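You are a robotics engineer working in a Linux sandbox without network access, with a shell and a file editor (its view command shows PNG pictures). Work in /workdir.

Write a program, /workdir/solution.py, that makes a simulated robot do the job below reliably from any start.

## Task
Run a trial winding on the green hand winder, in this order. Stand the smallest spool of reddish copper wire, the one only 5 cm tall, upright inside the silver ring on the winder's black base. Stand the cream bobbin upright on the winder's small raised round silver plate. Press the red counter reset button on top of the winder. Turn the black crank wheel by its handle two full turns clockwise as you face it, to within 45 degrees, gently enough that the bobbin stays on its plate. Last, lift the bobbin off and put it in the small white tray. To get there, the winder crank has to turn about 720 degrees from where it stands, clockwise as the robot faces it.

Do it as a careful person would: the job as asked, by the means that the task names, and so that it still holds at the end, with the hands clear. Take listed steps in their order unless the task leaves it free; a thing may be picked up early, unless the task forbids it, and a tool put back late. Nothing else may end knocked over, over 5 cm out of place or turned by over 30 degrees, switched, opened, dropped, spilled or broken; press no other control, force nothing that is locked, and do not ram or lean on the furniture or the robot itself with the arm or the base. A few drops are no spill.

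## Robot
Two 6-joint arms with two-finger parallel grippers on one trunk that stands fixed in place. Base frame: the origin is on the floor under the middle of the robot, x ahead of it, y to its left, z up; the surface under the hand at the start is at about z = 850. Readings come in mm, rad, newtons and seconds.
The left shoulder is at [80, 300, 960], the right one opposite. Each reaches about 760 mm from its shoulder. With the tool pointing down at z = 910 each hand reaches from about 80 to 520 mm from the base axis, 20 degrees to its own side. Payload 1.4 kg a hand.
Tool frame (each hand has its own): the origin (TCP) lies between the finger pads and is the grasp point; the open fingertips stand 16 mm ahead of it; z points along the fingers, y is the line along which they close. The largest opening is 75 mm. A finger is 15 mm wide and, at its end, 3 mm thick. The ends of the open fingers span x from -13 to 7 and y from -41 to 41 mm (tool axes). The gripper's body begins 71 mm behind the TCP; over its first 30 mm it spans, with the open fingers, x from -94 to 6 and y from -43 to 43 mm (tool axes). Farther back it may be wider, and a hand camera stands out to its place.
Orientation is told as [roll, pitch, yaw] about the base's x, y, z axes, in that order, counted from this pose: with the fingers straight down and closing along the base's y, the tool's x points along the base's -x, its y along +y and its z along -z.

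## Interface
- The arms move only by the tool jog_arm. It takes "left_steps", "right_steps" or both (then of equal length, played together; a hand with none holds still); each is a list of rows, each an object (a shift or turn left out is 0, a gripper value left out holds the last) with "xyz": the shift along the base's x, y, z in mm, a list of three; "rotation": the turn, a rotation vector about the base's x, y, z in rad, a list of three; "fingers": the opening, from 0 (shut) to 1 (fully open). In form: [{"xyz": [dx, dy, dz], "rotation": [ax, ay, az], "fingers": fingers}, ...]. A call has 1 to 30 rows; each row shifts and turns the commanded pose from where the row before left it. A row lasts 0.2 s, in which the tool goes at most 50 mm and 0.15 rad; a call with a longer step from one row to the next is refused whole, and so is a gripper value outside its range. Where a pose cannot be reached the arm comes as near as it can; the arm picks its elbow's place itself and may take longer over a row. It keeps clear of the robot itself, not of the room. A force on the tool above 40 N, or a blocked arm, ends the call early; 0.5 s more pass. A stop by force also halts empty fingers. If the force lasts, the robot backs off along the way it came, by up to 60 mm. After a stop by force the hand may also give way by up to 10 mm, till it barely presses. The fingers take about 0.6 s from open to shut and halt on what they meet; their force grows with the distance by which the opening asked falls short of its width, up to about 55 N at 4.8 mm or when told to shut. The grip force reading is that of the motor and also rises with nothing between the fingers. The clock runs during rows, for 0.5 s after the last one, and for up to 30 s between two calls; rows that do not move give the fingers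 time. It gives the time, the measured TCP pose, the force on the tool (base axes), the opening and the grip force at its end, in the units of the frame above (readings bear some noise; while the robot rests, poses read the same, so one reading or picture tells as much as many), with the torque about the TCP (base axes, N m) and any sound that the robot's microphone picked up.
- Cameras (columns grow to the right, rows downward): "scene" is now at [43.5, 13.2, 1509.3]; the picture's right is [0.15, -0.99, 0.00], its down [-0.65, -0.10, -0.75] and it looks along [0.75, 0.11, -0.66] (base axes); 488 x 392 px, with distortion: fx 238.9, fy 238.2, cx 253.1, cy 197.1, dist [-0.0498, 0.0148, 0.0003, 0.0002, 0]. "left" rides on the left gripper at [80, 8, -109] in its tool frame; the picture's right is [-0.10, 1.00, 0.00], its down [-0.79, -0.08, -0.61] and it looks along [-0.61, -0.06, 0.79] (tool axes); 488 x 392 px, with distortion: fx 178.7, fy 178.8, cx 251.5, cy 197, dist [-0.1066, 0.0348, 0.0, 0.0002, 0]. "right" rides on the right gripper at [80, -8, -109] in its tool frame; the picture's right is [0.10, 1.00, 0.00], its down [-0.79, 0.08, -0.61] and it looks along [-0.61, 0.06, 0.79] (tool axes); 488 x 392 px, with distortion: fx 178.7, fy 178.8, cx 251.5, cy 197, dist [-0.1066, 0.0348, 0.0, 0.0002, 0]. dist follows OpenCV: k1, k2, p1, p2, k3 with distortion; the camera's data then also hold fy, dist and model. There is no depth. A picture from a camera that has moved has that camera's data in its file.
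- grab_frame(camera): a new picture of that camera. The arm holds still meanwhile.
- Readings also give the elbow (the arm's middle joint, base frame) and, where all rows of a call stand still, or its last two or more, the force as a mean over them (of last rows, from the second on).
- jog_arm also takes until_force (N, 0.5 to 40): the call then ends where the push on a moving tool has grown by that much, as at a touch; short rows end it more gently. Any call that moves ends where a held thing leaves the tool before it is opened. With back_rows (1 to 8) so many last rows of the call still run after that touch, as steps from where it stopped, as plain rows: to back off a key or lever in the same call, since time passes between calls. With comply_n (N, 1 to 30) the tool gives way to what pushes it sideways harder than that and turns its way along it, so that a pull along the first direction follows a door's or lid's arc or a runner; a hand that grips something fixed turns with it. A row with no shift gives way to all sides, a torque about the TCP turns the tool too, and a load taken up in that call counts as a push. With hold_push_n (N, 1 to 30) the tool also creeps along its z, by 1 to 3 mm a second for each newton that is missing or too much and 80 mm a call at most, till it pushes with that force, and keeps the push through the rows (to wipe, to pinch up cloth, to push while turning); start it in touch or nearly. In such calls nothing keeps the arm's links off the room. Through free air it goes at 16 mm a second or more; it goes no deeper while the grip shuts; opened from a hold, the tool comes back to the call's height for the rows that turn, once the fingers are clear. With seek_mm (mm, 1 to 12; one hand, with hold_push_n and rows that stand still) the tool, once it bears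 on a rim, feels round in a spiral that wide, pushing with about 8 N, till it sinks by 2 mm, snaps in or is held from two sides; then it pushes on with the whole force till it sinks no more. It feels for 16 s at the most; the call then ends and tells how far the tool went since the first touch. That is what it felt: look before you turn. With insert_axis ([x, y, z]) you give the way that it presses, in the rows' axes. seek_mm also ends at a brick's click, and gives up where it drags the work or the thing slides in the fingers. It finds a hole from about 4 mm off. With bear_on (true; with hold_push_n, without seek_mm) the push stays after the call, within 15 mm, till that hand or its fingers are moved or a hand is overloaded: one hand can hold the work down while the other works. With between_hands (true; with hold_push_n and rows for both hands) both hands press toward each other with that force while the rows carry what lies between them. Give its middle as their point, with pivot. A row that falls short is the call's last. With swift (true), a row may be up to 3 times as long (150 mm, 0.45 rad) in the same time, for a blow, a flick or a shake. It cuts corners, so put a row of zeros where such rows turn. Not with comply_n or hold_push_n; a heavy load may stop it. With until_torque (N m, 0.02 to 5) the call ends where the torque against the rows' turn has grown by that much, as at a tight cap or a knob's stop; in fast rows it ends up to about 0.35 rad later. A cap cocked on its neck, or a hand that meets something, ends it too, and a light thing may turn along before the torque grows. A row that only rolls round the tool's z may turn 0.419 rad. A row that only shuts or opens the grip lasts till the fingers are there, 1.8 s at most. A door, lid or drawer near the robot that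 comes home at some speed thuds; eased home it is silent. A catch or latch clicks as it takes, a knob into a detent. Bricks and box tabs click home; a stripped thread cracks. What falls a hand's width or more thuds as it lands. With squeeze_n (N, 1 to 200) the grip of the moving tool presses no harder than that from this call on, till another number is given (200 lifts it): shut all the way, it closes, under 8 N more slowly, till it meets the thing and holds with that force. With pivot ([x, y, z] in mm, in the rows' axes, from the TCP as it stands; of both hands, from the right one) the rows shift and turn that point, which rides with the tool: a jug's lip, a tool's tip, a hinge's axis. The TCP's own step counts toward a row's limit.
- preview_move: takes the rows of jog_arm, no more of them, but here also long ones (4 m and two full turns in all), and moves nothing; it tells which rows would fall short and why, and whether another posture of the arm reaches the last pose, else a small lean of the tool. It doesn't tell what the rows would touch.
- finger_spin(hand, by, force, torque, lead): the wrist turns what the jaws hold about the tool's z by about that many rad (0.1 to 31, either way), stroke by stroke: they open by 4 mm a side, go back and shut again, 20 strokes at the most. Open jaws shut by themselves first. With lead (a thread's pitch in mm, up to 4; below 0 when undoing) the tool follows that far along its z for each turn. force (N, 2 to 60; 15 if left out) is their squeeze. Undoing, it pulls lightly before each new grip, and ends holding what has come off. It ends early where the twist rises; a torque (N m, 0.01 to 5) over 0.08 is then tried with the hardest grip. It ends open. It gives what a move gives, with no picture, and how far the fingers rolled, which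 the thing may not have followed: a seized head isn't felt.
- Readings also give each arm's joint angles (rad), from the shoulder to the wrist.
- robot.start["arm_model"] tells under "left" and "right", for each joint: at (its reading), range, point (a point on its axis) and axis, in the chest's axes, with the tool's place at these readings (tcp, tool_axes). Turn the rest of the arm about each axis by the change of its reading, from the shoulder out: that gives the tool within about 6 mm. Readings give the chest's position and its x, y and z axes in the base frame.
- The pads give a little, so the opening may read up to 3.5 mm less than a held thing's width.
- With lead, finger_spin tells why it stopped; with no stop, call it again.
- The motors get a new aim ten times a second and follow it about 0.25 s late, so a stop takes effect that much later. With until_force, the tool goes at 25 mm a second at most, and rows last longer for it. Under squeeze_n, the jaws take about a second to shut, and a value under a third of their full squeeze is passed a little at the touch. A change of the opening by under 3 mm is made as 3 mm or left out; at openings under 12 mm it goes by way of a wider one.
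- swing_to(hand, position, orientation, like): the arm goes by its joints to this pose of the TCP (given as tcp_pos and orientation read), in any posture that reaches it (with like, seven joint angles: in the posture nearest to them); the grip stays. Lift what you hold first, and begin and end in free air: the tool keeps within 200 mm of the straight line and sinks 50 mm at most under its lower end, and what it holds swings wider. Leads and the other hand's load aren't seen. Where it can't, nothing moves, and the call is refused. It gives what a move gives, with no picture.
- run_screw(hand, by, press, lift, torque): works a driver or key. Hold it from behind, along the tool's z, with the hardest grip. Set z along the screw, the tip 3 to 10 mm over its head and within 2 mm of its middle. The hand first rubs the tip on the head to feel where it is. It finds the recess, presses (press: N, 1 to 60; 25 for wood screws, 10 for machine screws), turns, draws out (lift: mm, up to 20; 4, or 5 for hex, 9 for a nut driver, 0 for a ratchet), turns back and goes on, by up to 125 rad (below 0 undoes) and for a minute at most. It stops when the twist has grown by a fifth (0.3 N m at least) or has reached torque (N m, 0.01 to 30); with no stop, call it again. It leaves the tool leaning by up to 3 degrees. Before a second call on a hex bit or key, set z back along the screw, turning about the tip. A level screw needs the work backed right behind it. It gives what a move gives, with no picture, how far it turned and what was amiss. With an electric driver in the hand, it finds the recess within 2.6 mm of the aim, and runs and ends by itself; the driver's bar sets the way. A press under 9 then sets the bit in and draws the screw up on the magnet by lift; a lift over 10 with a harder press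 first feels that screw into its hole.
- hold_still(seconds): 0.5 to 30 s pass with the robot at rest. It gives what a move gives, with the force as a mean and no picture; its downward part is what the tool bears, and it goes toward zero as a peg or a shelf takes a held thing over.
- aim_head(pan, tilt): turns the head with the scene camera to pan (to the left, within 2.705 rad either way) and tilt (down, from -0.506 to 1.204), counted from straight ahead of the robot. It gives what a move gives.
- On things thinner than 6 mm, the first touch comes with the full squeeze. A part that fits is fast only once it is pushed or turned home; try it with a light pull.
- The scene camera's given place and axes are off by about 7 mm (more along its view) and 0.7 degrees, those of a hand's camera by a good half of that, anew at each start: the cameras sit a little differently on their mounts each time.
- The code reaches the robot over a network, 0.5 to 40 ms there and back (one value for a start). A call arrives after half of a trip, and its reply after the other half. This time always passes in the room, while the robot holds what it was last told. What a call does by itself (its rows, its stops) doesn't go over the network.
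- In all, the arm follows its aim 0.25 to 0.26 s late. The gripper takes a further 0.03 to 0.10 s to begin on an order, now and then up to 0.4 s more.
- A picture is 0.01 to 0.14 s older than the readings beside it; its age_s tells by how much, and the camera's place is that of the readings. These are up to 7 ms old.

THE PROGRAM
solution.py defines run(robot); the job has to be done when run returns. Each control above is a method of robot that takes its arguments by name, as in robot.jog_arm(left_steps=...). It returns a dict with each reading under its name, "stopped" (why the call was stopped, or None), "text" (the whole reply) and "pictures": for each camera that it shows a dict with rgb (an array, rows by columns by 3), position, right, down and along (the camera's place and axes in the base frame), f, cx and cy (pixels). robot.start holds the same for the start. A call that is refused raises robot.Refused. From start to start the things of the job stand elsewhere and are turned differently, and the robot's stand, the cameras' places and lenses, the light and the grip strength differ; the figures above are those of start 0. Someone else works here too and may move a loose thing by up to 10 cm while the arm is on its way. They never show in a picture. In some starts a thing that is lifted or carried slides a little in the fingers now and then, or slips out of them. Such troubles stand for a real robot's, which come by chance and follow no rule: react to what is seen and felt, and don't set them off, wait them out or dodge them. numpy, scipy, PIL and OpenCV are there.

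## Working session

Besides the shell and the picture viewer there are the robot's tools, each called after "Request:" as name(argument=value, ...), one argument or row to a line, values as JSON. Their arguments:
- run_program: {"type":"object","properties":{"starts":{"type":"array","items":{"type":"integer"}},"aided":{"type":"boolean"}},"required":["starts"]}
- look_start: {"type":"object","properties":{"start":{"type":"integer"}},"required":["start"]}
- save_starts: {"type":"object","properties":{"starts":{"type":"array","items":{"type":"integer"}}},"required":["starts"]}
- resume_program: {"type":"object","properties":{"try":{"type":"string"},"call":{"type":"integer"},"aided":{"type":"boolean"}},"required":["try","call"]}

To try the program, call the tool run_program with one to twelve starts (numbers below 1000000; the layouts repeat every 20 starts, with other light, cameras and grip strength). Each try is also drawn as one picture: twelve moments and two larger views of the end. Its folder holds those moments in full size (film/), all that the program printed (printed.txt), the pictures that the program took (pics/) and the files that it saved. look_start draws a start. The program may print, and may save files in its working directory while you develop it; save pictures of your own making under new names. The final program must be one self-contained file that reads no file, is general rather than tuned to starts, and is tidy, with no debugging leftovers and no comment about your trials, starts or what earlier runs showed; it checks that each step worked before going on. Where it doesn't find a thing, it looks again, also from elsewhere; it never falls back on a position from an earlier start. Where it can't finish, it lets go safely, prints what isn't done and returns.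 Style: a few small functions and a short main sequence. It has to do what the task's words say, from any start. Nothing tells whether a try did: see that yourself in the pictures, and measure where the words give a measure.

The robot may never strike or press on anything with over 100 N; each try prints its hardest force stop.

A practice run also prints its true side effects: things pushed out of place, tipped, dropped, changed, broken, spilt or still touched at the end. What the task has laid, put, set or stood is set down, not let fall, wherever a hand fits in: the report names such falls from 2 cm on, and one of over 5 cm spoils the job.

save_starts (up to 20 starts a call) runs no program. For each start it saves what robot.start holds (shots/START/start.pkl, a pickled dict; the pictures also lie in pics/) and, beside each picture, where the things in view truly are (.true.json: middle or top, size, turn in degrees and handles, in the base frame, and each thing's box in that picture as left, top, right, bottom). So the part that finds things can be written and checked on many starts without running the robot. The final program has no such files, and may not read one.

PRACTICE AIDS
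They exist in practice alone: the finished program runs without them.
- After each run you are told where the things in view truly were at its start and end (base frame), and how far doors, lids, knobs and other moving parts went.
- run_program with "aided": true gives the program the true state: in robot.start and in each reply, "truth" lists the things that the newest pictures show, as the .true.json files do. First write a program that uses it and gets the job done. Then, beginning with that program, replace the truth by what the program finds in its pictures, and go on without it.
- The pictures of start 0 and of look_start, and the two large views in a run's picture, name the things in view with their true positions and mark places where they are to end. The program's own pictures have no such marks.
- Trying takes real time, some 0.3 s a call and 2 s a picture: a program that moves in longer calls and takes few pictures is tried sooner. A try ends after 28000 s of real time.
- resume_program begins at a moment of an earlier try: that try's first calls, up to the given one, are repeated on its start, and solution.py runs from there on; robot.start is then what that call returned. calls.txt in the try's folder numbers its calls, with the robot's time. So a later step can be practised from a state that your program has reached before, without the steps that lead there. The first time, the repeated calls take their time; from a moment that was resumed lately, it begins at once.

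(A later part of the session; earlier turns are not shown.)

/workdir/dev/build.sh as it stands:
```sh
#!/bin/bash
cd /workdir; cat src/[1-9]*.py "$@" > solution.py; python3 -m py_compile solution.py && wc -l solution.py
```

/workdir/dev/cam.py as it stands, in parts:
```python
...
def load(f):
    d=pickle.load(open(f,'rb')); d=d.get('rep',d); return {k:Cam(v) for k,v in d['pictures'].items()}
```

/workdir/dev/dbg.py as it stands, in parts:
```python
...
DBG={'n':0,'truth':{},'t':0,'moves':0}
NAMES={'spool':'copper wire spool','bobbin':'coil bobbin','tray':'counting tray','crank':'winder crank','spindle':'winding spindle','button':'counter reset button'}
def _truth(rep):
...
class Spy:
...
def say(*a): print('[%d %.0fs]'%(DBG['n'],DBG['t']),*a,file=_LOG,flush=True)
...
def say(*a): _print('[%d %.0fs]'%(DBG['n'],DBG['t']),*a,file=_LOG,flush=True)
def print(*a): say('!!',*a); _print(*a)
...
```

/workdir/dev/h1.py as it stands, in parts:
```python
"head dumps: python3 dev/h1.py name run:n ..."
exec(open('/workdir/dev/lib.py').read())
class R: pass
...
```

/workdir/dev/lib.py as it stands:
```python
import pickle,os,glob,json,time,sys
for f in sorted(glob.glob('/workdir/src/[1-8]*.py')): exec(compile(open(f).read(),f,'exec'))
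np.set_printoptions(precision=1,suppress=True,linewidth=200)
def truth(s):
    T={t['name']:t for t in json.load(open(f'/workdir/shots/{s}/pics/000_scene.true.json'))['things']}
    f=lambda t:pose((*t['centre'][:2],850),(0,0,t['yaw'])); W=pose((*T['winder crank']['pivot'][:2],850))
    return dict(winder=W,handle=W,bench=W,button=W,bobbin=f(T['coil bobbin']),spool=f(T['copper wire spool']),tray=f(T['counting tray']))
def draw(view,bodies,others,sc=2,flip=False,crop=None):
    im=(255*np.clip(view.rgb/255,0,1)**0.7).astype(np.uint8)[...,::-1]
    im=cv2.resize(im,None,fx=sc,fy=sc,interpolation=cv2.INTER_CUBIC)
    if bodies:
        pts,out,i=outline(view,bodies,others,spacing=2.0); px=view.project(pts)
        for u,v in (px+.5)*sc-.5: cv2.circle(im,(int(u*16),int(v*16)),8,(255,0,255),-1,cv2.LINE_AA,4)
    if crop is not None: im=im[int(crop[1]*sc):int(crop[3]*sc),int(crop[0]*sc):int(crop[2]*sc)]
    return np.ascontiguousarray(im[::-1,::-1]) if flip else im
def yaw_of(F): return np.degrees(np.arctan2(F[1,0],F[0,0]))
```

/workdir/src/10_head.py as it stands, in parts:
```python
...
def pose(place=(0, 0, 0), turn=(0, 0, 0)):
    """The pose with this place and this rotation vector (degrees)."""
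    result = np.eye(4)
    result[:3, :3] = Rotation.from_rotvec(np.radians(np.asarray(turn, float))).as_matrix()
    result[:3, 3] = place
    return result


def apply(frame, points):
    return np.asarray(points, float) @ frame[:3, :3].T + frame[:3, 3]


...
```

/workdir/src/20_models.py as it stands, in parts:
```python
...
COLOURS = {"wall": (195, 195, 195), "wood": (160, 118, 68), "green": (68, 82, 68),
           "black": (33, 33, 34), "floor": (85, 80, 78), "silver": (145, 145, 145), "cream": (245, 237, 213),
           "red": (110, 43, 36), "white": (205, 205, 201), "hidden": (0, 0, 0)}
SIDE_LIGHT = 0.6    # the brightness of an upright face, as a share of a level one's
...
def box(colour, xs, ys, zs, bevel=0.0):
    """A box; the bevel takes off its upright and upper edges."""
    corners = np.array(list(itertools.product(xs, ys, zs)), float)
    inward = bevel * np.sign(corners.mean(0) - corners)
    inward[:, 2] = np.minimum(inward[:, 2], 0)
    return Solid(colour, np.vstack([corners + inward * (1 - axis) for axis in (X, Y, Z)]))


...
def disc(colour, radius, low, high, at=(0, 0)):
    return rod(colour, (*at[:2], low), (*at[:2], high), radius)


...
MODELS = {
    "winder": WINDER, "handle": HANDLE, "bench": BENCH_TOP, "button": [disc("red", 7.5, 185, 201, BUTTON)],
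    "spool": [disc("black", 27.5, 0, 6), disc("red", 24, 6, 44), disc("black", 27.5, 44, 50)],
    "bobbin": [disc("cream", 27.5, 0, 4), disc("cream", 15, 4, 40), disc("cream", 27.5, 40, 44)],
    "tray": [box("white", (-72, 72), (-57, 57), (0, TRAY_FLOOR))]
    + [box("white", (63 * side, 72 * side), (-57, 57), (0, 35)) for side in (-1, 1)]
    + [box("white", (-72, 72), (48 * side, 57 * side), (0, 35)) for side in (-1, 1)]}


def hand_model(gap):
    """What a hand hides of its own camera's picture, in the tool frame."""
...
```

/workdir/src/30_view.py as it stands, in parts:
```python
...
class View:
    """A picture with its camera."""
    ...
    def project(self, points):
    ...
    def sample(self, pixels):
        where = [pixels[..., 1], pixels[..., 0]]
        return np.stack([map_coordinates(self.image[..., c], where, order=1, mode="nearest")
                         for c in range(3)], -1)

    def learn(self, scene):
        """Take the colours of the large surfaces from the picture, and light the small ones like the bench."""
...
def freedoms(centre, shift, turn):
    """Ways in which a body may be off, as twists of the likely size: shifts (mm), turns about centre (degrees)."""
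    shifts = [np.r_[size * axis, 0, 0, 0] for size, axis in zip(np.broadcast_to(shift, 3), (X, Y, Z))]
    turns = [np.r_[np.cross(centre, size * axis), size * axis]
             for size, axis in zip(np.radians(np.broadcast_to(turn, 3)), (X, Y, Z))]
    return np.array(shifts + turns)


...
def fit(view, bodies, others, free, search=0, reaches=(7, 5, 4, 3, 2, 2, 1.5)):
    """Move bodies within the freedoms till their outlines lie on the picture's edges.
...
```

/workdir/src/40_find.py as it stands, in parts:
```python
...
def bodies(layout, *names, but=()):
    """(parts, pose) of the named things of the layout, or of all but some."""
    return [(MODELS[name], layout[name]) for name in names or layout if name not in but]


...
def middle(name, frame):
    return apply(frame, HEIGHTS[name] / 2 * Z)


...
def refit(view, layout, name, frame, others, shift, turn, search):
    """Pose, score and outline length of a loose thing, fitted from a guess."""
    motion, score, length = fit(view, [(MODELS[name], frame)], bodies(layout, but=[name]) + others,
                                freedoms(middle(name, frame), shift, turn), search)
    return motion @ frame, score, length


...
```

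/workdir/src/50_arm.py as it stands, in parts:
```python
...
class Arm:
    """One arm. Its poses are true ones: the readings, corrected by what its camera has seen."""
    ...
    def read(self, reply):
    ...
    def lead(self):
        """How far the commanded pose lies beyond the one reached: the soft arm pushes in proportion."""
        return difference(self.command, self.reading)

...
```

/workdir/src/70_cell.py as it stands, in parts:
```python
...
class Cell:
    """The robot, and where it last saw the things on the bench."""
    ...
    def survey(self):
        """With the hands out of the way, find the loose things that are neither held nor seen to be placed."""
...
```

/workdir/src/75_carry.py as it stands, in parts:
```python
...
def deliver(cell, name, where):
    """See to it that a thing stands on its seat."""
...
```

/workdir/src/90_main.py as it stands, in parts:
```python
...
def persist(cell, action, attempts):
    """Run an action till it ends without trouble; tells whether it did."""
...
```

```bash
cd /workdir; for s in 0 1 2 5; do echo "--- $s"; grep -E "pressed|SOUND|press_b|!!|crank -?[0-9]" runs/014_start$s/log.txt | cut -c1-200; done; grep -n "" runs/014_start2/log.txt | grep -B12 -A30 -m1 "STOP" | cut -c1-200
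```

```text
--- 0
[82 117s] == press_button
[105 158s] SOUND heard: click 'click'
[114 165s]    pressed {'centre': [700.0, 45.0, 1047.0], 'now': -0.0, 'n': 98} lead [ -6.4   2.4 -63.7] [-1.5  0.2  3.2]
[123 188s]    crank -0.9 {'centre': [622.0, 94.0, 945.0], 'now': 0.0, 'n': 123}
[224 398s]    crank 710.9 {'centre': [622.0, 94.0, 946.0], 'now': 711.5, 'n': 224}
--- 1
[76 104s] == press_button
[105 150s] SOUND heard: click 'click'
[115 158s]    pressed {'centre': [650.0, -5.0, 1044.0], 'now': 3.5, 'n': 114} lead [-10.    0.4 -78.4] [-5.5  3.5  4.2]
[124 179s]    crank -0.1 {'centre': [572.0, 44.0, 945.0], 'now': 0.0, 'n': 124}
[219 386s]    crank 715.9 {'centre': [572.0, 44.0, 945.0], 'now': 716.7, 'n': 219}
--- 2
[34 65s] !! Trouble: stopped in row 6 (right hand): the arm was blocked; the commanded pose is now the measured one
[48 92s] !! Trouble: stopped in row 1 (right hand): the arm was blocked; the commanded pose is now the measured one
[62 118s] !! Trouble: stopped in row 1 (right hand): the arm was blocked; the commanded pose is now the measured one
[81 148s] !! Trouble: stopped in row 2 (right hand): the arm was blocked; the commanded pose is now the measured one
[97 176s] !! Trouble: stopped in row 1 (right hand): the arm was blocked; the commanded pose is now the measured one
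[116 206s] !! Trouble: stopped in row 2 (right hand): the arm was blocked; the commanded pose is now the measured one
[134 236s] !! Trouble: stopped in row 2 (right hand): the arm was blocked; the commanded pose is now the measured one
[152 266s] !! Trouble: stopped in row 5 (right hand): the arm was blocked; the commanded pose is now the measured one
[215 352s] == press_button
[233 387s] SOUND heard: click 'click'
[243 395s]    pressed {'centre': [700.0, 145.0, 1044.0], 'now': 3.5, 'n': 243} lead [-11.1  -1.8 -55. ] [ 3.6 -0.9  5. ]
[251 418s]    crank -1.5 {'centre': [622.0, 194.0, 945.0], 'now': 0.0, 'n': 251}
[352 625s]    crank 713.2 {'centre': [622.0, 194.0, 946.0], 'now': 714.4, 'n': 352}
[379 662s] !! Trouble: the bobbin is not in the fingers as it was
[386 674s] !! Trouble: the bobbin is not in the fingers as it was
[391 677s] !! Trouble: the bobbin is not in the fingers as it was
--- 5
[78 115s] == press_button
[99 156s] SOUND heard: click 'click'
[109 163s]    pressed {'centre': [700.0, 145.0, 1046.0], 'now': 1.4, 'n': 97} lead [-16.1   3.1 -56.6] [-0.6  0.   5.2]
[118 186s]    crank -1.5 {'centre': [622.0, 194.0, 945.0], 'now': 0.0, 'n': 118}
[212 384s]    crank 711.5 {'centre': [622.0, 194.0, 946.0], 'now': 713.6, 'n': 212}
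[232 411s] !! Trouble: the fingers missed the bobbin
15:[17 41s]    locate tray True [ 413.3 -250.6  867.5] lean 0 err [ 1.6 -3.8  0.5] tilt 0 (n17)
16:[19 42s] look right 0.51 tool [ 489.1 -249.1  955. ] [ 6.  58.   0.6] corr [4.6 7.1 0.7] [0.7 0.  0.1]
17:[19 42s]    see spool 0.72 205 shift [-0.7  1.3  0. ] lean 0.3 err [ 1.3 -1.1  0.1] tilt 0 (n19)
18:[22 46s] look right 0.38 tool [ 528.9 -253.4  918.7] [ 6.5 58.2  0.1] corr [-1.3 -3.3  1.2] [-0.1 -0.1  0.5]
19:[22 46s]    see spool 0.63 260 shift [-3.5 -2.9  0.3] lean 0.7 err [-2.1 -4.1  0.4] tilt 0 (n22)
20:[25 49s] look right 0.45 tool [ 525.6 -254.5  897.3] [ 6.1 57.9  0.3] corr [-0.7 -1.7 -0.6] [ 0.2  0.1 -0.2]
21:[25 49s]    see spool 0.82 200 shift [-2.4 -0.7 -1.6] lean 1.4 err [-4.5 -4.8 -1.2] tilt 0 (n25)
22:[27 52s] == set_down right ring
23:[29 53s] look right 0.44 tool [ 509.  -259.7  898.9] [ 5.7 53.3  0.3] corr [-4.2 -3.9 -1.7] [ 0.1  0.4 -0.2]
24:[29 53s]    load spool 0.88 147 gap 54.5 top in tool [-0.1  1.4  1.3] lean 3.0 err [-8.8 -8.5 -0.3] tilt 3 (n29)
25:[33 63s] look right 0.66 tool [ 741.1 -122.1  934.2] [14.1 60.8 -0.3] corr [ 2.5  2.2 -0.3] [-0.5  0.3 -0.6]
26:[33 63s]    load spool 0.70 295 gap 54.5 top in tool [-2.9  1.3  4.2] lean 6.2 err [ 1.1 -0.1  0.4] tilt 5 (n33)
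27:[34 65s] STOP stopped in row 6 (right hand): the arm was blocked; the commanded pose is now the measured one
28:[34 65s] !! Trouble: stopped in row 6 (right hand): the arm was blocked; the commanded pose is now the measured one
29:[34 65s] == free_hands
30:[40 78s] head (-0.1, 0.85) True
31:[40 78s]    locate tray True [ 413.1 -252.2  867.6] lean 0 err [ 1.5 -5.5  0.6] tilt 0 (n40)
32:[40 78s]    locate bobbin True [586.4  19.3 872. ] lean 0 err [ 1.2 -2.3  0. ] tilt 0 (n40)
33:[40 78s] == deliver spool ring
34:[40 78s] == set_down right ring
35:[42 79s] look right 0.00 tool [ 334.1 -488.2 1053.5] [-34.9  22.7  -0.4] corr [ 0.1 -0.1  0.2] [ 0. -0. -0.]
36:[42 79s]    load spool 0.72 380 gap 54.4 top in tool [-2.8  1.3  4.7] lean 23.5 err [  2.9 -18.1  -6.3] tilt 23 (n42)
37:[46 89s] look right 0.62 tool [ 719.8 -130.3  928.4] [14.7 58.3  0.6] corr [1.4 0.7 1.1] [ 0. -0. -0.]
38:[46 89s]    load spool 0.62 285 gap 54.4 top in tool [-2.6  1.2  4.6] lean 12.0 err [ 0.1 -0.2  0.2] tilt 12 (n46)
39:[48 92s] STOP stopped in row 1 (right hand): the arm was blocked; the commanded pose is now the measured one
40:[48 92s] !! Trouble: stopped in row 1 (right hand): the arm was blocked; the commanded pose is now the measured one
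41:[48 92s] == free_hands
42:[54 104s] head (-0.1, 0.85) True
43:[54 104s]    locate tray True [ 413.2 -252.2  867.6] lean 0 err [ 1.6 -5.4  0.6] tilt 0 (n54)
44:[54 104s]    locate bobbin True [586.5  19.4 872. ] lean 0 err [ 1.3 -2.2  0. ] tilt 0 (n54)
45:[54 104s] == deliver spool ring
46:[54 104s] == set_down right ring
47:[56 105s] look right 0.00 tool [ 336.7 -486.3 1054.6] [-35.   23.5  -0.6] corr [ 0.  -0.1  0.2] [ 0. -0. -0.]
48:[56 105s]    load spool 0.72 387 gap 54.4 top in tool [-3.2  1.4  4.9] lean 20.3 err [  4.7 -17.2  -4.7] tilt 20 (n56)
49:[60 115s] look right 0.61 tool [ 716.1 -130.7  932.4] [14.8 56.1  0.4] corr [-1.  -0.1  0.2] [ 0.  0. -0.]
50:[60 115s]    load spool 0.64 280 gap 54.4 top in tool [-3.3  1.1  5.2] lean 12.1 err [ 0.3 -0.6  0.2] tilt 12 (n60)
51:[62 118s] STOP stopped in row 1 (right hand): the arm was blocked; the commanded pose is now the measured one
52:[62 118s] !! Trouble: stopped in row 1 (right hand): the arm was blocked; the commanded pose is now the measured one
53:[62 118s] == free_hands
54:[68 130s] head (-0.1, 0.85) True
55:[68 130s]    locate tray True [ 413.2 -252.2  867.6] lean 0 err [ 1.5 -5.4  0.6] tilt 0 (n68)
56:[68 130s]    locate bobbin True [586.4  19.3 872. ] lean 0 err [ 1.2 -2.3  0. ] tilt 0 (n68)
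57:[68 130s] == deliver spool ring
```

View /workdir/runs/014_start2/film.png

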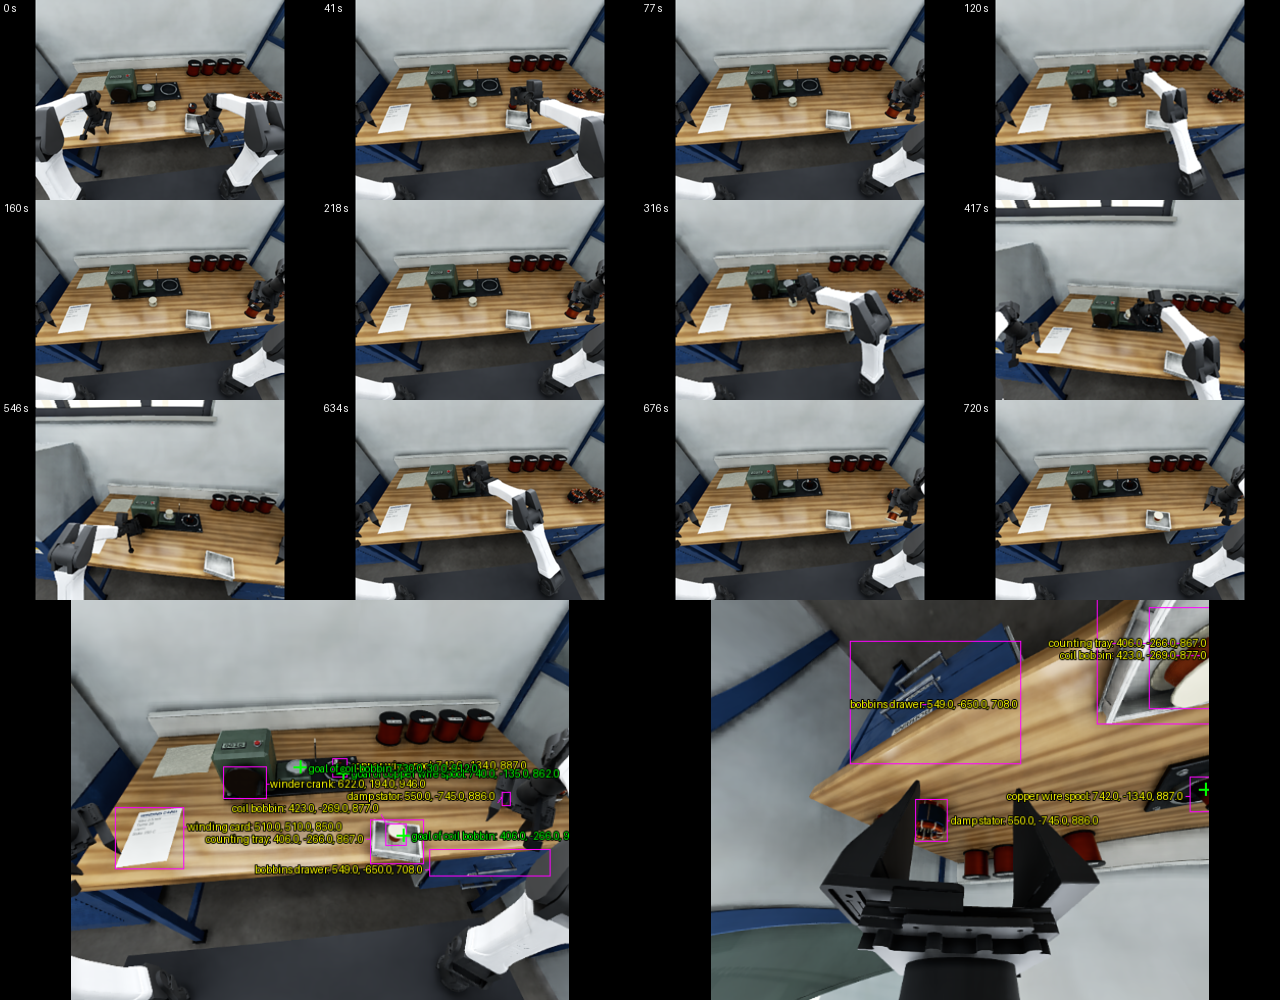

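```bash
cd /workdir; sed -n '/\[352 /,$p' runs/014_start2/log.txt | grep -v -E "head|find|locate" | cut -c1-170 | head -42; echo; sed -n '/\[212 /,$p' runs/014_start5/log.txt | grep -v -E "head|find|locate" | cut -c1-170 | head -16; for s in 0 1; do sed -n '/== deliver bobbin tray/,$p' runs/014_start$s/log.txt | grep -E "see|load" | cut -c1-170; done
```

```text
[352 625s] look right 0.45 tool [ 598.4   15.5 1013.1] [69.1 62.6  0.3] corr [ 1.  -0.   0.1] [-0.   0.1  0.1]
[352 625s]    crank 713.2 {'centre': [622.0, 194.0, 946.0], 'now': 714.4, 'n': 352}
[354 627s] look right 0.44 tool [ 598.6   15.7 1013.2] [69.2 62.6  0.4] corr [0.1 0.2 0.1] [-0.   0.1  0. ]
[354 627s]    see bobbin 0.33 142 shift [-0.9 -0.7  0.2] lean 0.1 err [-3.  -3.1  1. ] tilt 0 (n354)
[354 627s] == deliver bobbin tray
[354 627s] == pick bobbin tray
[360 636s] look right 0.58 tool [ 691.2   24.  1004.6] [27.5 79.2 -0.5] corr [ 0.4  4.4 -3. ] [-0.4 -0.2  0.2]
[360 636s]    see bobbin 0.55 142 shift [-5.6 -2.8 -0.2] lean 1.7 err [-8.6 -6.   0.7] tilt 0 (n360)
[363 639s] look right 0.52 tool [724.6  38.3 974.3] [26.9 79.5 -0.3] corr [-1.4  1.2  0.1] [ 0.1 -0.5  0.3]
[363 639s]    see bobbin 0.46 327 shift [-6.5 -3.  -7.1] lean 1.4 err [-15.1  -9.   -6.4] tilt 0 (n363)
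[367 643s] look right 0.34 tool [723.2  36.9 940.6] [28.1 78.2  0.4] corr [ 4.2  0.4 -1.7] [-0.1  0.5  1. ]
[367 643s]    see bobbin 0.46 175 shift [ 6.7  4.7 -0.8] lean 3.1 err [-8.5 -4.2 -7.2] tilt 0 (n367)
[371 650s] == set_down right tray
[373 650s] look right 0.42 tool [724.4  37.7 952.8] [26.9 77.3  0.2] corr [ 1.  -2.8  0. ] [ 0.1  0.2 -0.2]
[373 650s]    load bobbin 0.47 200 gap 54.4 top in tool [-0.7  0.2  0.7] lean 1.3 err [-9.  -7.8 -8.2] tilt 1 (n373)
[377 661s] look right 0.00 tool [ 421.5 -257.4  958. ] [-40.1  60.6  -0.5] corr [-0.6 -0.5 -0.8] [-0.   0.2 -0. ]
[377 661s]    see tray 0.83 347 shift [ 3.3 -5.  -1.8] lean 1.2 err [  4.9 -10.3  -1.2] tilt 0 (n377)
[379 662s] look right 0.00 tool [ 421.5 -257.5  957.9] [-40.1  60.6  -0.5] corr [-0.  -0.1 -0.1] [0. 0. 0.]
[379 662s]    load bobbin 0.29 265 gap 54.4 top in tool [-1.6 -0.1 -0.7] lean 10.7 err [-4.8 -3.5 -5.5] tilt 17 (n379)
[379 662s] !! Trouble: the bobbin is not in the fingers as it was
[379 662s] == free_hands
[384 672s] == deliver spool ring
[384 672s] == deliver bobbin tray
[384 672s] == set_down right tray
[386 674s] look right 0.00 tool [ 330.9 -489.9 1018.8] [-35.6  20.2   0.1] corr [ 0.1 -0.1  0.1] [ 0. -0. -0.]
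[386 674s]    load bobbin 0.27 292 gap 54.4 top in tool [-6.5 -2.9 -1.2] lean 56.4 err [  5.5 -13.7   3.3] tilt 58 (n386)
[386 674s] !! Trouble: the bobbin is not in the fingers as it was
[386 674s] == free_hands
[389 676s] == deliver spool ring
[389 676s] == deliver bobbin tray
[389 676s] == set_down right tray
[391 677s] look right 0.00 tool [ 330.8 -489.9 1019. ] [-35.6  20.2   0.1] corr [-0.2 -0.1  0.2] [ 0. -0. -0.]
[391 677s]    load bobbin 0.26 290 gap 54.4 top in tool [-6.3 -3.1 -1.7] lean 56.3 err [  4.9 -13.8   3.9] tilt 58 (n391)
[391 677s] !! Trouble: the bobbin is not in the fingers as it was
[391 677s] == free_hands
[394 680s] == deliver spool ring
[394 680s] == deliver bobbin tray
[394 680s] == set_down right tray
[396 681s] look right 0.00 tool [ 330.8 -490.  1019.1] [-35.6  20.2   0.1] corr [ 0.  -0.1  0.1] [ 0. -0. -0.]
[396 681s]    load bobbin 0.33 292 gap 54.4 top in tool [-6.3 -2.9 -1.6] lean 56.3 err [  5.1 -13.8   4. ] tilt 58 (n396)
[399 689s] look right 0.52 tool [ 432.  -257.1  949.7] [-27.1  48.9  -0.2] corr [2.  2.6 4.1] [-0.  -0.8  0.8]
[399 689s]    see tray 0.85 360 shift [ 9.3 -0.5  0.6] lean 0.2 err [10.8 -5.7  1.2] tilt 0 (n399)

[212 384s] look right 0.43 tool [ 584.1    4.8 1011.5] [69.8 62.1  0.2] corr [ 1.  -0.1 -0.4] [0.1 0.  0.3]
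[212 384s]    crank 711.5 {'centre': [622.0, 194.0, 946.0], 'now': 713.6, 'n': 212}
[214 386s] look right 0.43 tool [ 584.2    4.7 1011.6] [69.8 62.1  0.2] corr [ 0.2 -0.1  0.1] [-0.   0.   0.1]
[214 386s]    see bobbin 0.35 142 shift [ 1.4 -1.4 -0. ] lean 0.9 err [-2.8 -2.7  0.9] tilt 0 (n214)
[214 386s] == deliver bobbin tray
[214 386s] == pick bobbin tray
[220 394s] look right 0.47 tool [ 683.     8.9 1010.5] [27.8 73.4 -0.4] corr [ 7.1 -3.8  1.9] [-0.  -0.4  0. ]
[220 394s]    see bobbin 0.42 142 shift [-0.1 -0.8 -0.3] lean 0.6 err [-2.8 -3.6  0.5] tilt 0 (n220)
[223 398s] look right 0.44 tool [715.5  30.9 973.9] [26.8 73.3 -0.1] corr [-0.8 -2.  -0.3] [-0.1  0.  -0.1]
[223 398s]    see bobbin 0.49 237 shift [-1.4  3.1 -0.4] lean 1.1 err [-4.2 -0.5  0.1] tilt 0 (n223)
[226 401s] look right 0.37 tool [710.6  35.8 947. ] [25.7 71.8 -0.5] corr [-4.5 -0.5 -0.7] [-0.6  0.1 -1.2]
[226 401s]    see bobbin 0.48 200 shift [-7.5 -1.7 -1.9] lean 2.1 err [-11.7  -2.2  -1.8] tilt 0 (n226)
[232 411s] !! Trouble: the fingers missed the bobbin
[232 411s] == free_hands
[239 426s] == deliver spool ring
[239 426s] == deliver bobbin tray
[232 408s]    see bobbin 0.42 187 shift [-1.4 -0.3  0.1] lean 0.5 err [-3.  -1.4  0.4] tilt 0 (n232)
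[235 412s]    see bobbin 0.45 257 shift [-0.4 -1.4 -1. ] lean 1.3 err [-3.4 -2.8 -0.6] tilt 0 (n235)
[239 416s]    see bobbin 0.48 207 shift [-6.6  3.3 -1.1] lean 2.3 err [-10.    0.5  -1.7] tilt 0 (n239)
[243 421s]    load bobbin 0.43 207 gap 54.9 top in tool [-7.6  2.6  4.3] lean 1.0 err [-4.1  1.7 -0.7] tilt 0 (n243)
[247 432s]    see tray 0.74 370 shift [-1.4  2.8 -0.5] lean 0.2 err [-1.7  1.7  0.2] tilt 0 (n247)
[249 433s]    load bobbin 0.50 210 gap 54.9 top in tool [-8.7  3.1  6.5] lean 8.6 err [-0.1  3.1 -1.9] tilt 7 (n249)
[252 436s]    load bobbin 0.46 242 gap 54.9 top in tool [-10.4   0.3   7.3] lean 7.1 err [ 2.7 -0.4  0.7] tilt 8 (n252)
[255 438s]    load bobbin 0.53 127 gap 54.9 top in tool [-8.7 -3.1  3.8] lean 4.9 err [-0.6 -2.6  0.6] tilt 8 (n255)
[262 446s]    see bobbin 0.58 145 shift [ 3.5  3.9 -2.1] lean 0.4 err [-1.2  1.6  0.9] tilt 0 (n262)
[266 455s]    see spool 0.56 145 shift [-0.2 -0.3  0.3] lean 0.9 err [-1.1 -0.3  0.6] tilt 0 (n266)
[227 397s]    see bobbin 0.41 167 shift [ 2.1  2.2 -0.5] lean 0.1 err [0.4 0.4 0. ] tilt 0 (n227)
[230 401s]    see bobbin 0.36 237 shift [-0.4 -0.3 -0.2] lean 0.6 err [-0.   0.1 -0.2] tilt 0 (n230)
[234 405s]    see bobbin 0.49 245 shift [-3.4 -2.2  0.1] lean 0.9 err [-3.4 -2.1 -0.1] tilt 0 (n234)
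[239 411s]    load bobbin 0.45 260 gap 54.5 top in tool [-3.2 -2.2  4.1] lean 1.0 err [-2.3 -2.4  0.2] tilt 0 (n239)
[243 421s]    see tray 0.56 445 shift [0.7 3.1 0.9] lean 0.5 err [0.6 2.1 1.5] tilt 0 (n243)
[245 422s]    load bobbin 0.53 270 gap 54.5 top in tool [-5.5  0.5  7.6] lean 1.7 err [ 0.2 -0.3  1.2] tilt 1 (n245)
[248 426s]    load bobbin 0.55 180 gap 54.5 top in tool [-1.1  1.5  0.6] lean 2.0 err [-7.   3.   1.7] tilt 0 (n248)
[253 430s]    load bobbin 0.62 155 gap 54.5 top in tool [-0.   0.9 -0.5] lean 1.1 err [-7.6  2.6  1.5] tilt 1 (n253)
[260 437s]    see bobbin 0.57 175 shift [ 3.3 -3.2 -1.9] lean 0.5 err [-4.1 -0.2  1.1] tilt 0 (n260)
[263 445s]    see spool 0.51 147 shift [-0.3 -0.8  0.8] lean 0.9 err [ 0.4 -0.4  0.3] tilt 0 (n263)
```

```bash
cd /workdir; ls runs/014_start2/look3[4-9]*.pkl | tr '\n' ' '; python3 dev/v7.py bobbin 70 014_start2:352 014_start2:354 $(ls runs/014_start2/look3[67]*.pkl | sed 's/.*look\(...\).pkl/014_start2:\1/' | sed -n '1p;2p;4p;6p')
```

```text
runs/014_start2/look352.pkl runs/014_start2/look354.pkl runs/014_start2/look360.pkl runs/014_start2/look363.pkl runs/014_start2/look367.pkl runs/014_start2/look373.pkl runs/014_start2/look377.pkl runs/014_start2/look379.pkl runs/014_start2/look386.pkl runs/014_start2/look391.pkl runs/014_start2/look396.pkl runs/014_start2/look399.pkl 0.3467873601693247 142.5 [-1.4 -0.7  0.3]
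0.33038030239441807 142.5 [-0.9 -0.7  0.2]
0.45348247193484215 167.5 [-4.5 -1.8 -0.3]
0.46585852822028667 327.5 [-6.8 -3.1 -7.2]
0.46621664836289756 202.5 [-2.4  0.7 -2.7]
0.28714802928645433 265.0 [ 2.  -1.6  0.7]
```

View /workdir/dev/a.png

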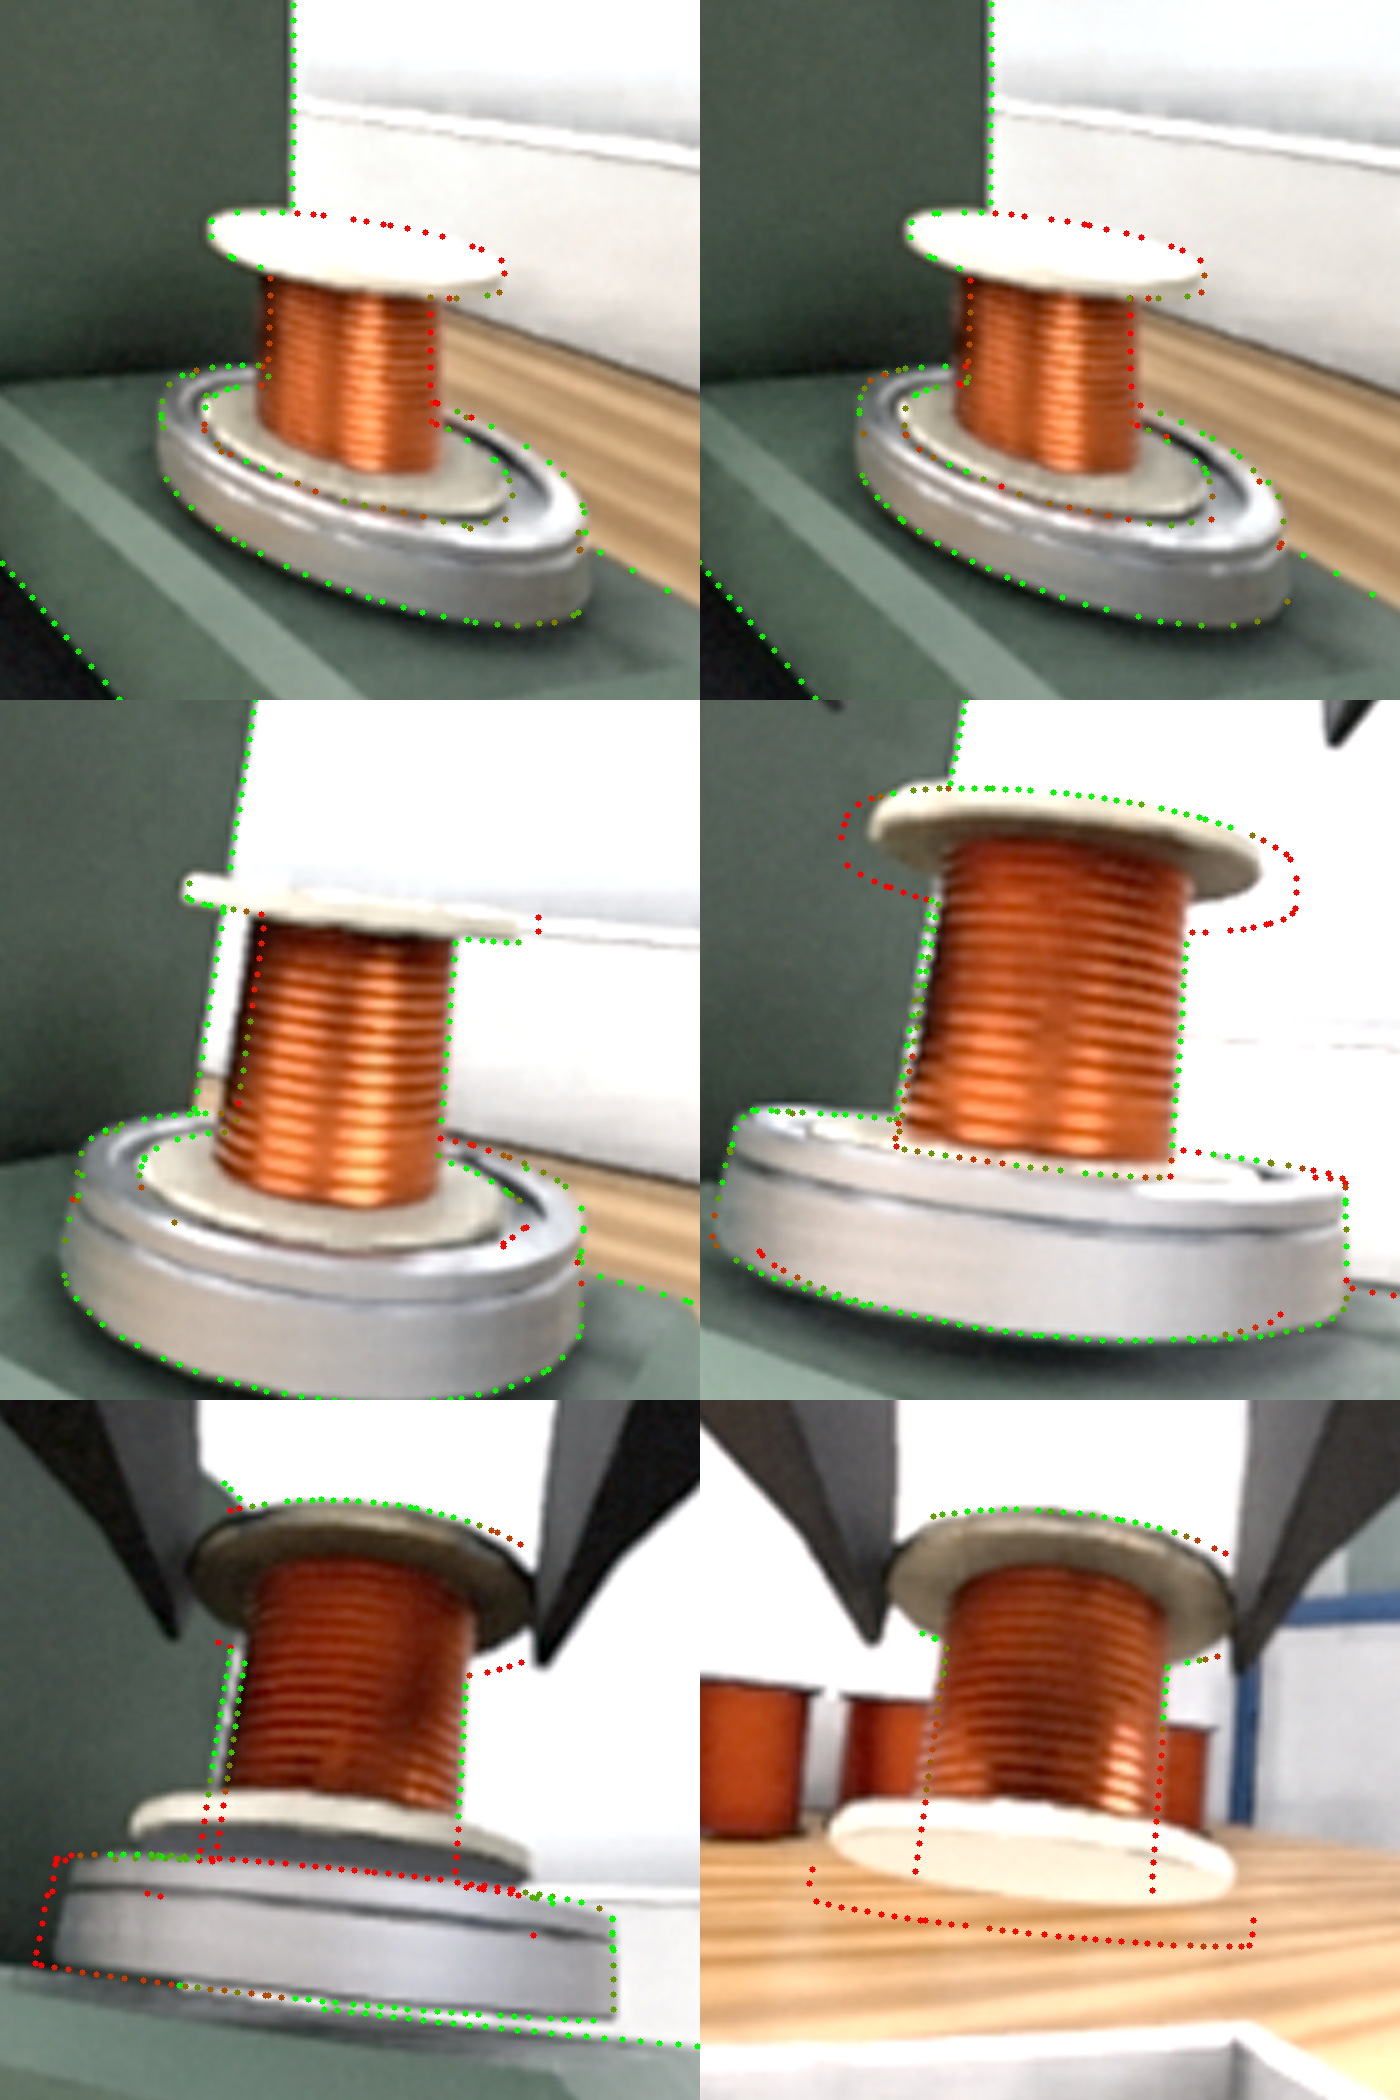

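```bash
cd /workdir; python3 - <<'E'
p='/workdir/src/20_models.py'; s=open(p).read()
s=s.replace('''"red": (110, 43, 36), ''','''"red": (110, 43, 36), "copper": (200, 115, 85), ''')
s=s.replace('''    + [box("white", (-72, 72), (48 * side, 57 * side), (0, 35)) for side in (-1, 1)]}
''','''    + [box("white", (-72, 72), (48 * side, 57 * side), (0, 35)) for side in (-1, 1)]}
WOUND_BOBBIN = MODELS["bobbin"][::2] + [disc("copper", 17, 4, 40)]
''')
open(p,'w').write(s)
p='/workdir/src/40_find.py'; s=open(p).read()
s=s.replace('''    motion, score, length = fit(view, [(MODELS[name], frame)], bodies(layout, but=[name]) + others,
                                freedoms(middle(name, frame), shift, turn), search)
''','''    others, free = bodies(layout, but=[name]) + others, freedoms(middle(name, frame), shift, turn)
    looks = [MODELS[name]] + [WOUND_BOBBIN] * (name == "bobbin")
    motion, score, length = max((fit(view, [(parts, frame)], others, free, search) for parts in looks),
                                key=lambda found: found[1])
''')
open(p,'w').write(s)
E
cat > /tmp/x.py <<'E'
exec(open('/workdir/dev/lib.py').read())
for run,ns in (('014_start2',(354,360,363,367,373,379)),('014_start5',(214,220,223,226)),('014_start0',(232,235,239,243,249)),('014_start1',(227,230,234,239,245))):
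  for n in ns:
    d=pickle.load(open(f'/workdir/runs/{run}/look{n:03d}.pkl','rb')); v=View(d['pic']); v.pose=d['pose']; L=d['layout']
    hand=[(hand_model(d['gap']),d['tool'])]; v.learn(bodies(L)+hand); piv=np.r_[d['truth']['winder crank']['pivot'][:2],850]
    t=np.array(d['truth']['coil bobbin']['centre'])-piv
    F=pose(apply(L['winder'],t-22*Z)); out='%s %d'%(run[-1],n)
    for r in(16,16.5,17,17.5,18):
        parts=MODELS['bobbin'][::2]+[disc('copper',r,4,40)]
        m,sc,ln=fit(v,[(parts,F)],bodies(L,but=['bobbin'])+hand,freedoms(middle('bobbin',F),8,10),14)
        out+=' | %.2f %s'%(sc,(middle('bobbin',m@F)-middle('bobbin',F)).round().astype(int))
    c=v.project(middle('bobbin',m@F)); g=np.mgrid[-6:7:2,-6:7:2].reshape(2,-1).T
    print(out,np.median(v.sample(c+g),0),v.shades[list(COLOURS).index('copper')])
E
python3 /tmp/x.py
cat > dev/e11.py <<'E'
_jog=Arm.jog
def jog(self,steps,**k):
    t=self.tool; l=self.lead; j=self.joints; r=_jog(self,steps,**k); S=np.array(steps)
    say('  jog',len(steps),'sum',S.sum(0)[:3],np.degrees(S.sum(0)[3:]),'went',(self.tool-t)[:3,3],'lead',l[:3],np.degrees(l[3:]),'->',self.lead[:3],'F',self.force,'q',np.degrees(self.joints))
    if r: say(DBG['rep']['text'][:900]); say(np.c_[S[:8,:3],np.degrees(S[:8,3:])])
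    return r
Arm.jog=jog
def run(robot):
    cell=Cell(Spy(robot)); persist(cell,lambda c:(c.survey(),deliver(c,'spool','ring')),2)
E
dev/build.sh dev/dbg.py dev/e11.py
```

```text
2 354 | 0.45 [-2 -2  1] | 0.47 [-2 -2  1] | 0.47 [-1  0  0] | 0.44 [1 1 0] | 0.45 [ 2  2 -1] [ 81.4 209.3 183.4] [173.3 221.  188.5]
2 360 | 0.47 [ 1 -1 -1] | 0.48 [1 0 0] | 0.51 [1 0 0] | 0.53 [ 2  1 -1] | 0.51 [ 4  3 -1] [ 89.  222.7 198.5] [166.1 211.8 180.7]
2 363 | 0.47 [1 1 0] | 0.49 [1 1 0] | 0.55 [2 1 0] | 0.59 [2 1 0] | 0.52 [2 1 0] [ 72.2 212.8 175.3] [173.3 221.  188.5]
2 367 | 0.47 [ 2  0 -1] | 0.51 [ 0 -2 -2] | 0.57 [ 3 -1  0] | 0.61 [5 1 1] | 0.60 [7 2 2] [ 38.1 138.4  97.5] [133.3 170.  145. ]
2 373 | 0.42 [6 0 1] | 0.44 [6 0 1] | 0.47 [6 0 1] | 0.50 [5 1 1] | 0.49 [5 1 1] [ 37.3 147.5  99.8] [173.3 221.  188.5]
2 379 | 0.36 [ 3 -9  0] | 0.36 [ 4 -9  0] | 0.34 [  5 -10   0] | 0.30 [ 5 -9  0] | 0.30 [ 5 -9  0] [ 33.4 118.6  84.2] [173.3 221.  188.5]
5 214 | 0.45 [-2 -3  1] | 0.47 [-2 -2  1] | 0.48 [-1 -1  1] | 0.46 [0 0 0] | 0.43 [0 1 0] [ 89.2 159.6 180.4] [170.7 217.7 185.6]
5 220 | 0.40 [-1 -1  0] | 0.44 [-2 -1  0] | 0.46 [-1  0  0] | 0.54 [1 1 0] | 0.48 [1 1 0] [ 85.7 177.7 179.9] [131.5 167.6 143. ]
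5 223 | 0.46 [-2 -1  0] | 0.52 [-2 -1  0] | 0.55 [-1 -1  0] | 0.55 [-1  0  1] | 0.51 [-1  0  0] [ 54.9 160.6 135.8] [144.5 184.2 157.1]
5 226 | 0.46 [-1  0  2] | 0.49 [-1  0  3] | 0.50 [-2  0  2] | 0.52 [-2  1  2] | 0.52 [-2  1  2] [ 27.2 109.3  71.7] [133.3 170.  145. ]
0 232 | 0.46 [-1 -2  0] | 0.49 [-1 -1  0] | 0.49 [-1  0  0] | 0.50 [0 0 0] | 0.49 [1 1 0] [ 56.1 144.9 122.2] [100.2 127.7 109. ]
0 235 | 0.41 [ 1 -1  0] | 0.45 [1 0 0] | 0.45 [0 0 0] | 0.49 [1 1 0] | 0.47 [2 1 0] [ 36.1 116.6  89. ] [109.  138.9 118.5]
0 239 | 0.42 [-3  0  0] | 0.45 [-3  0  0] | 0.51 [-3  1  0] | 0.54 [-3  1  0] | 0.54 [-2  2  1] [17.5 78.6 48. ] [110.3 140.7 120. ]
0 243 | 0.43 [-1 -1  0] | 0.45 [-1 -1  0] | 0.49 [-1  0  0] | 0.52 [-1  0  0] | 0.50 [-1  1  0] [18.1 77.5 46. ] [104.6 133.4 113.7]
0 249 | 0.40 [ 0  2 -1] | 0.43 [ 0  1 -1] | 0.45 [ 0  1 -1] | 0.54 [ 0  0 -1] | 0.53 [ 0  0 -1] [13.7 58.5 35.5] [111.6 142.3 121.3]
1 227 | 0.48 [-2 -1  1] | 0.50 [-1  0  0] | 0.52 [0 0 0] | 0.53 [1 1 0] | 0.51 [ 2  1 -1] [ 56.9 151.1 134.2] [ 88.3 112.6  96.1]
1 230 | 0.41 [-1 -1  0] | 0.43 [0 0 0] | 0.46 [0 0 0] | 0.47 [1 0 0] | 0.46 [2 1 0] [ 62.7 159.9 141.4] [ 97.4 124.2 106. ]
1 234 | 0.42 [-1 -1  0] | 0.43 [-1  0  0] | 0.46 [-1  1  0] | 0.47 [0 1 0] | 0.44 [0 2 0] [ 47.  131.9 108.9] [112.3 143.2 122.1]
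1 239 | 0.44 [ 0 -1  0] | 0.46 [0 0 0] | 0.48 [0 0 0] | 0.50 [1 1 0] | 0.46 [1 1 0] [ 46.9 130.5 110.1] [ 98.7 125.9 107.3]
1 245 | 0.47 [-1 -1  1] | 0.52 [-1  0  1] | 0.56 [0 0 1] | 0.56 [ 0 -1  1] | 0.52 [1 0 1] [ 57.  162.6 138. ] [115.4 147.2 125.6]
1428 solution.py
```

Request:
run_program(
  starts=[2],
  aided=true,
)

```text
start 2: the program ran to its end; ended at 86 s after 48 calls; force stops 0; side effects: spool s1 is still touched; picture: runs/015_start2/film.png
truly, at the start (base frame, mm): copper wire spool middle [527.0, -267.0, 875.0], turned 157.0 degrees; spool stand top [740.0, -135.0, 862.0], turned -90.0 degrees; coil bobbin middle [577.0, 4.0, 872.0], turned 53.0 degrees; winder plate top [730.0, 30.0, 912.0], turned -90.0 degrees; counter reset button middle [700.0, 145.0, 1047.0], slid to -0.0 (shut 0.0, open 4.0); winder crank middle [622.0, 194.0, 945.0], turned to 0.0 degrees (shut 0.0, open 360.0); counting tray middle [406.0, -266.0, 867.0], turned 75.0 degrees; winding card middle [510.0, 510.0, 850.0], its own corners [[400.0, 576.0, 850.0], [410.0, 429.0, 850.0], [620.0, 444.0, 850.0], [610.0, 591.0, 850.0]], 100% lying open; winding spindle middle [730.0, 30.0, 908.0], turned to 0.0 degrees (shut 0.0, open 360.0)
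truly, at the end (base frame, mm): copper wire spool middle [726.0, -140.0, 887.0], turned 167.0 degrees; spool stand top [740.0, -135.0, 862.0], turned -90.0 degrees; coil bobbin middle [577.0, 4.0, 872.0], turned 53.0 degrees; winder plate top [730.0, 30.0, 912.0], turned -90.0 degrees; counter reset button middle [700.0, 145.0, 1047.0], slid to -0.0 (shut 0.0, open 4.0); winder crank middle [622.0, 194.0, 945.0], turned to 0.0 degrees (shut 0.0, open 360.0); counting tray middle [406.0, -266.0, 867.0], turned 75.0 degrees; winding spindle middle [730.0, 30.0, 908.0], turned to 0.0 degrees (shut 0.0, open 360.0); winding card middle [510.0, 510.0, 850.0], its own corners [[400.0, 576.0, 850.0], [410.0, 429.0, 850.0], [620.0, 444.0, 850.0], [610.0, 591.0, 850.0]], 100% lying open; copper wire spool middle [968.0, -399.0, 905.0], turned -96.0 degrees
truly, parts that move: counter reset button slides from 0 (shut) to 4 (open) mm: -0 at the start, -0 to -0 on the way, -0 at the end; winder crank turns from 0 (shut) to 360 (open) degrees: 0 at the start, 0 to 0 on the way, 0 at the end; winding spindle turns from 0 (shut) to 360 (open) degrees: 0 at the start, 0 to 0 on the way, 0 at the end; bobbins drawer slides from 0 (shut) to 390 (open) mm: 0 at the start, 0 to 0 on the way, 0 at the end
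Trouble: stopped in row 3 (right hand): the arm was blocked; the commanded pose is now the measured one
Trouble: stopped in row 3 (right hand): the arm was blocked; the commanded pose is now the measured one
```

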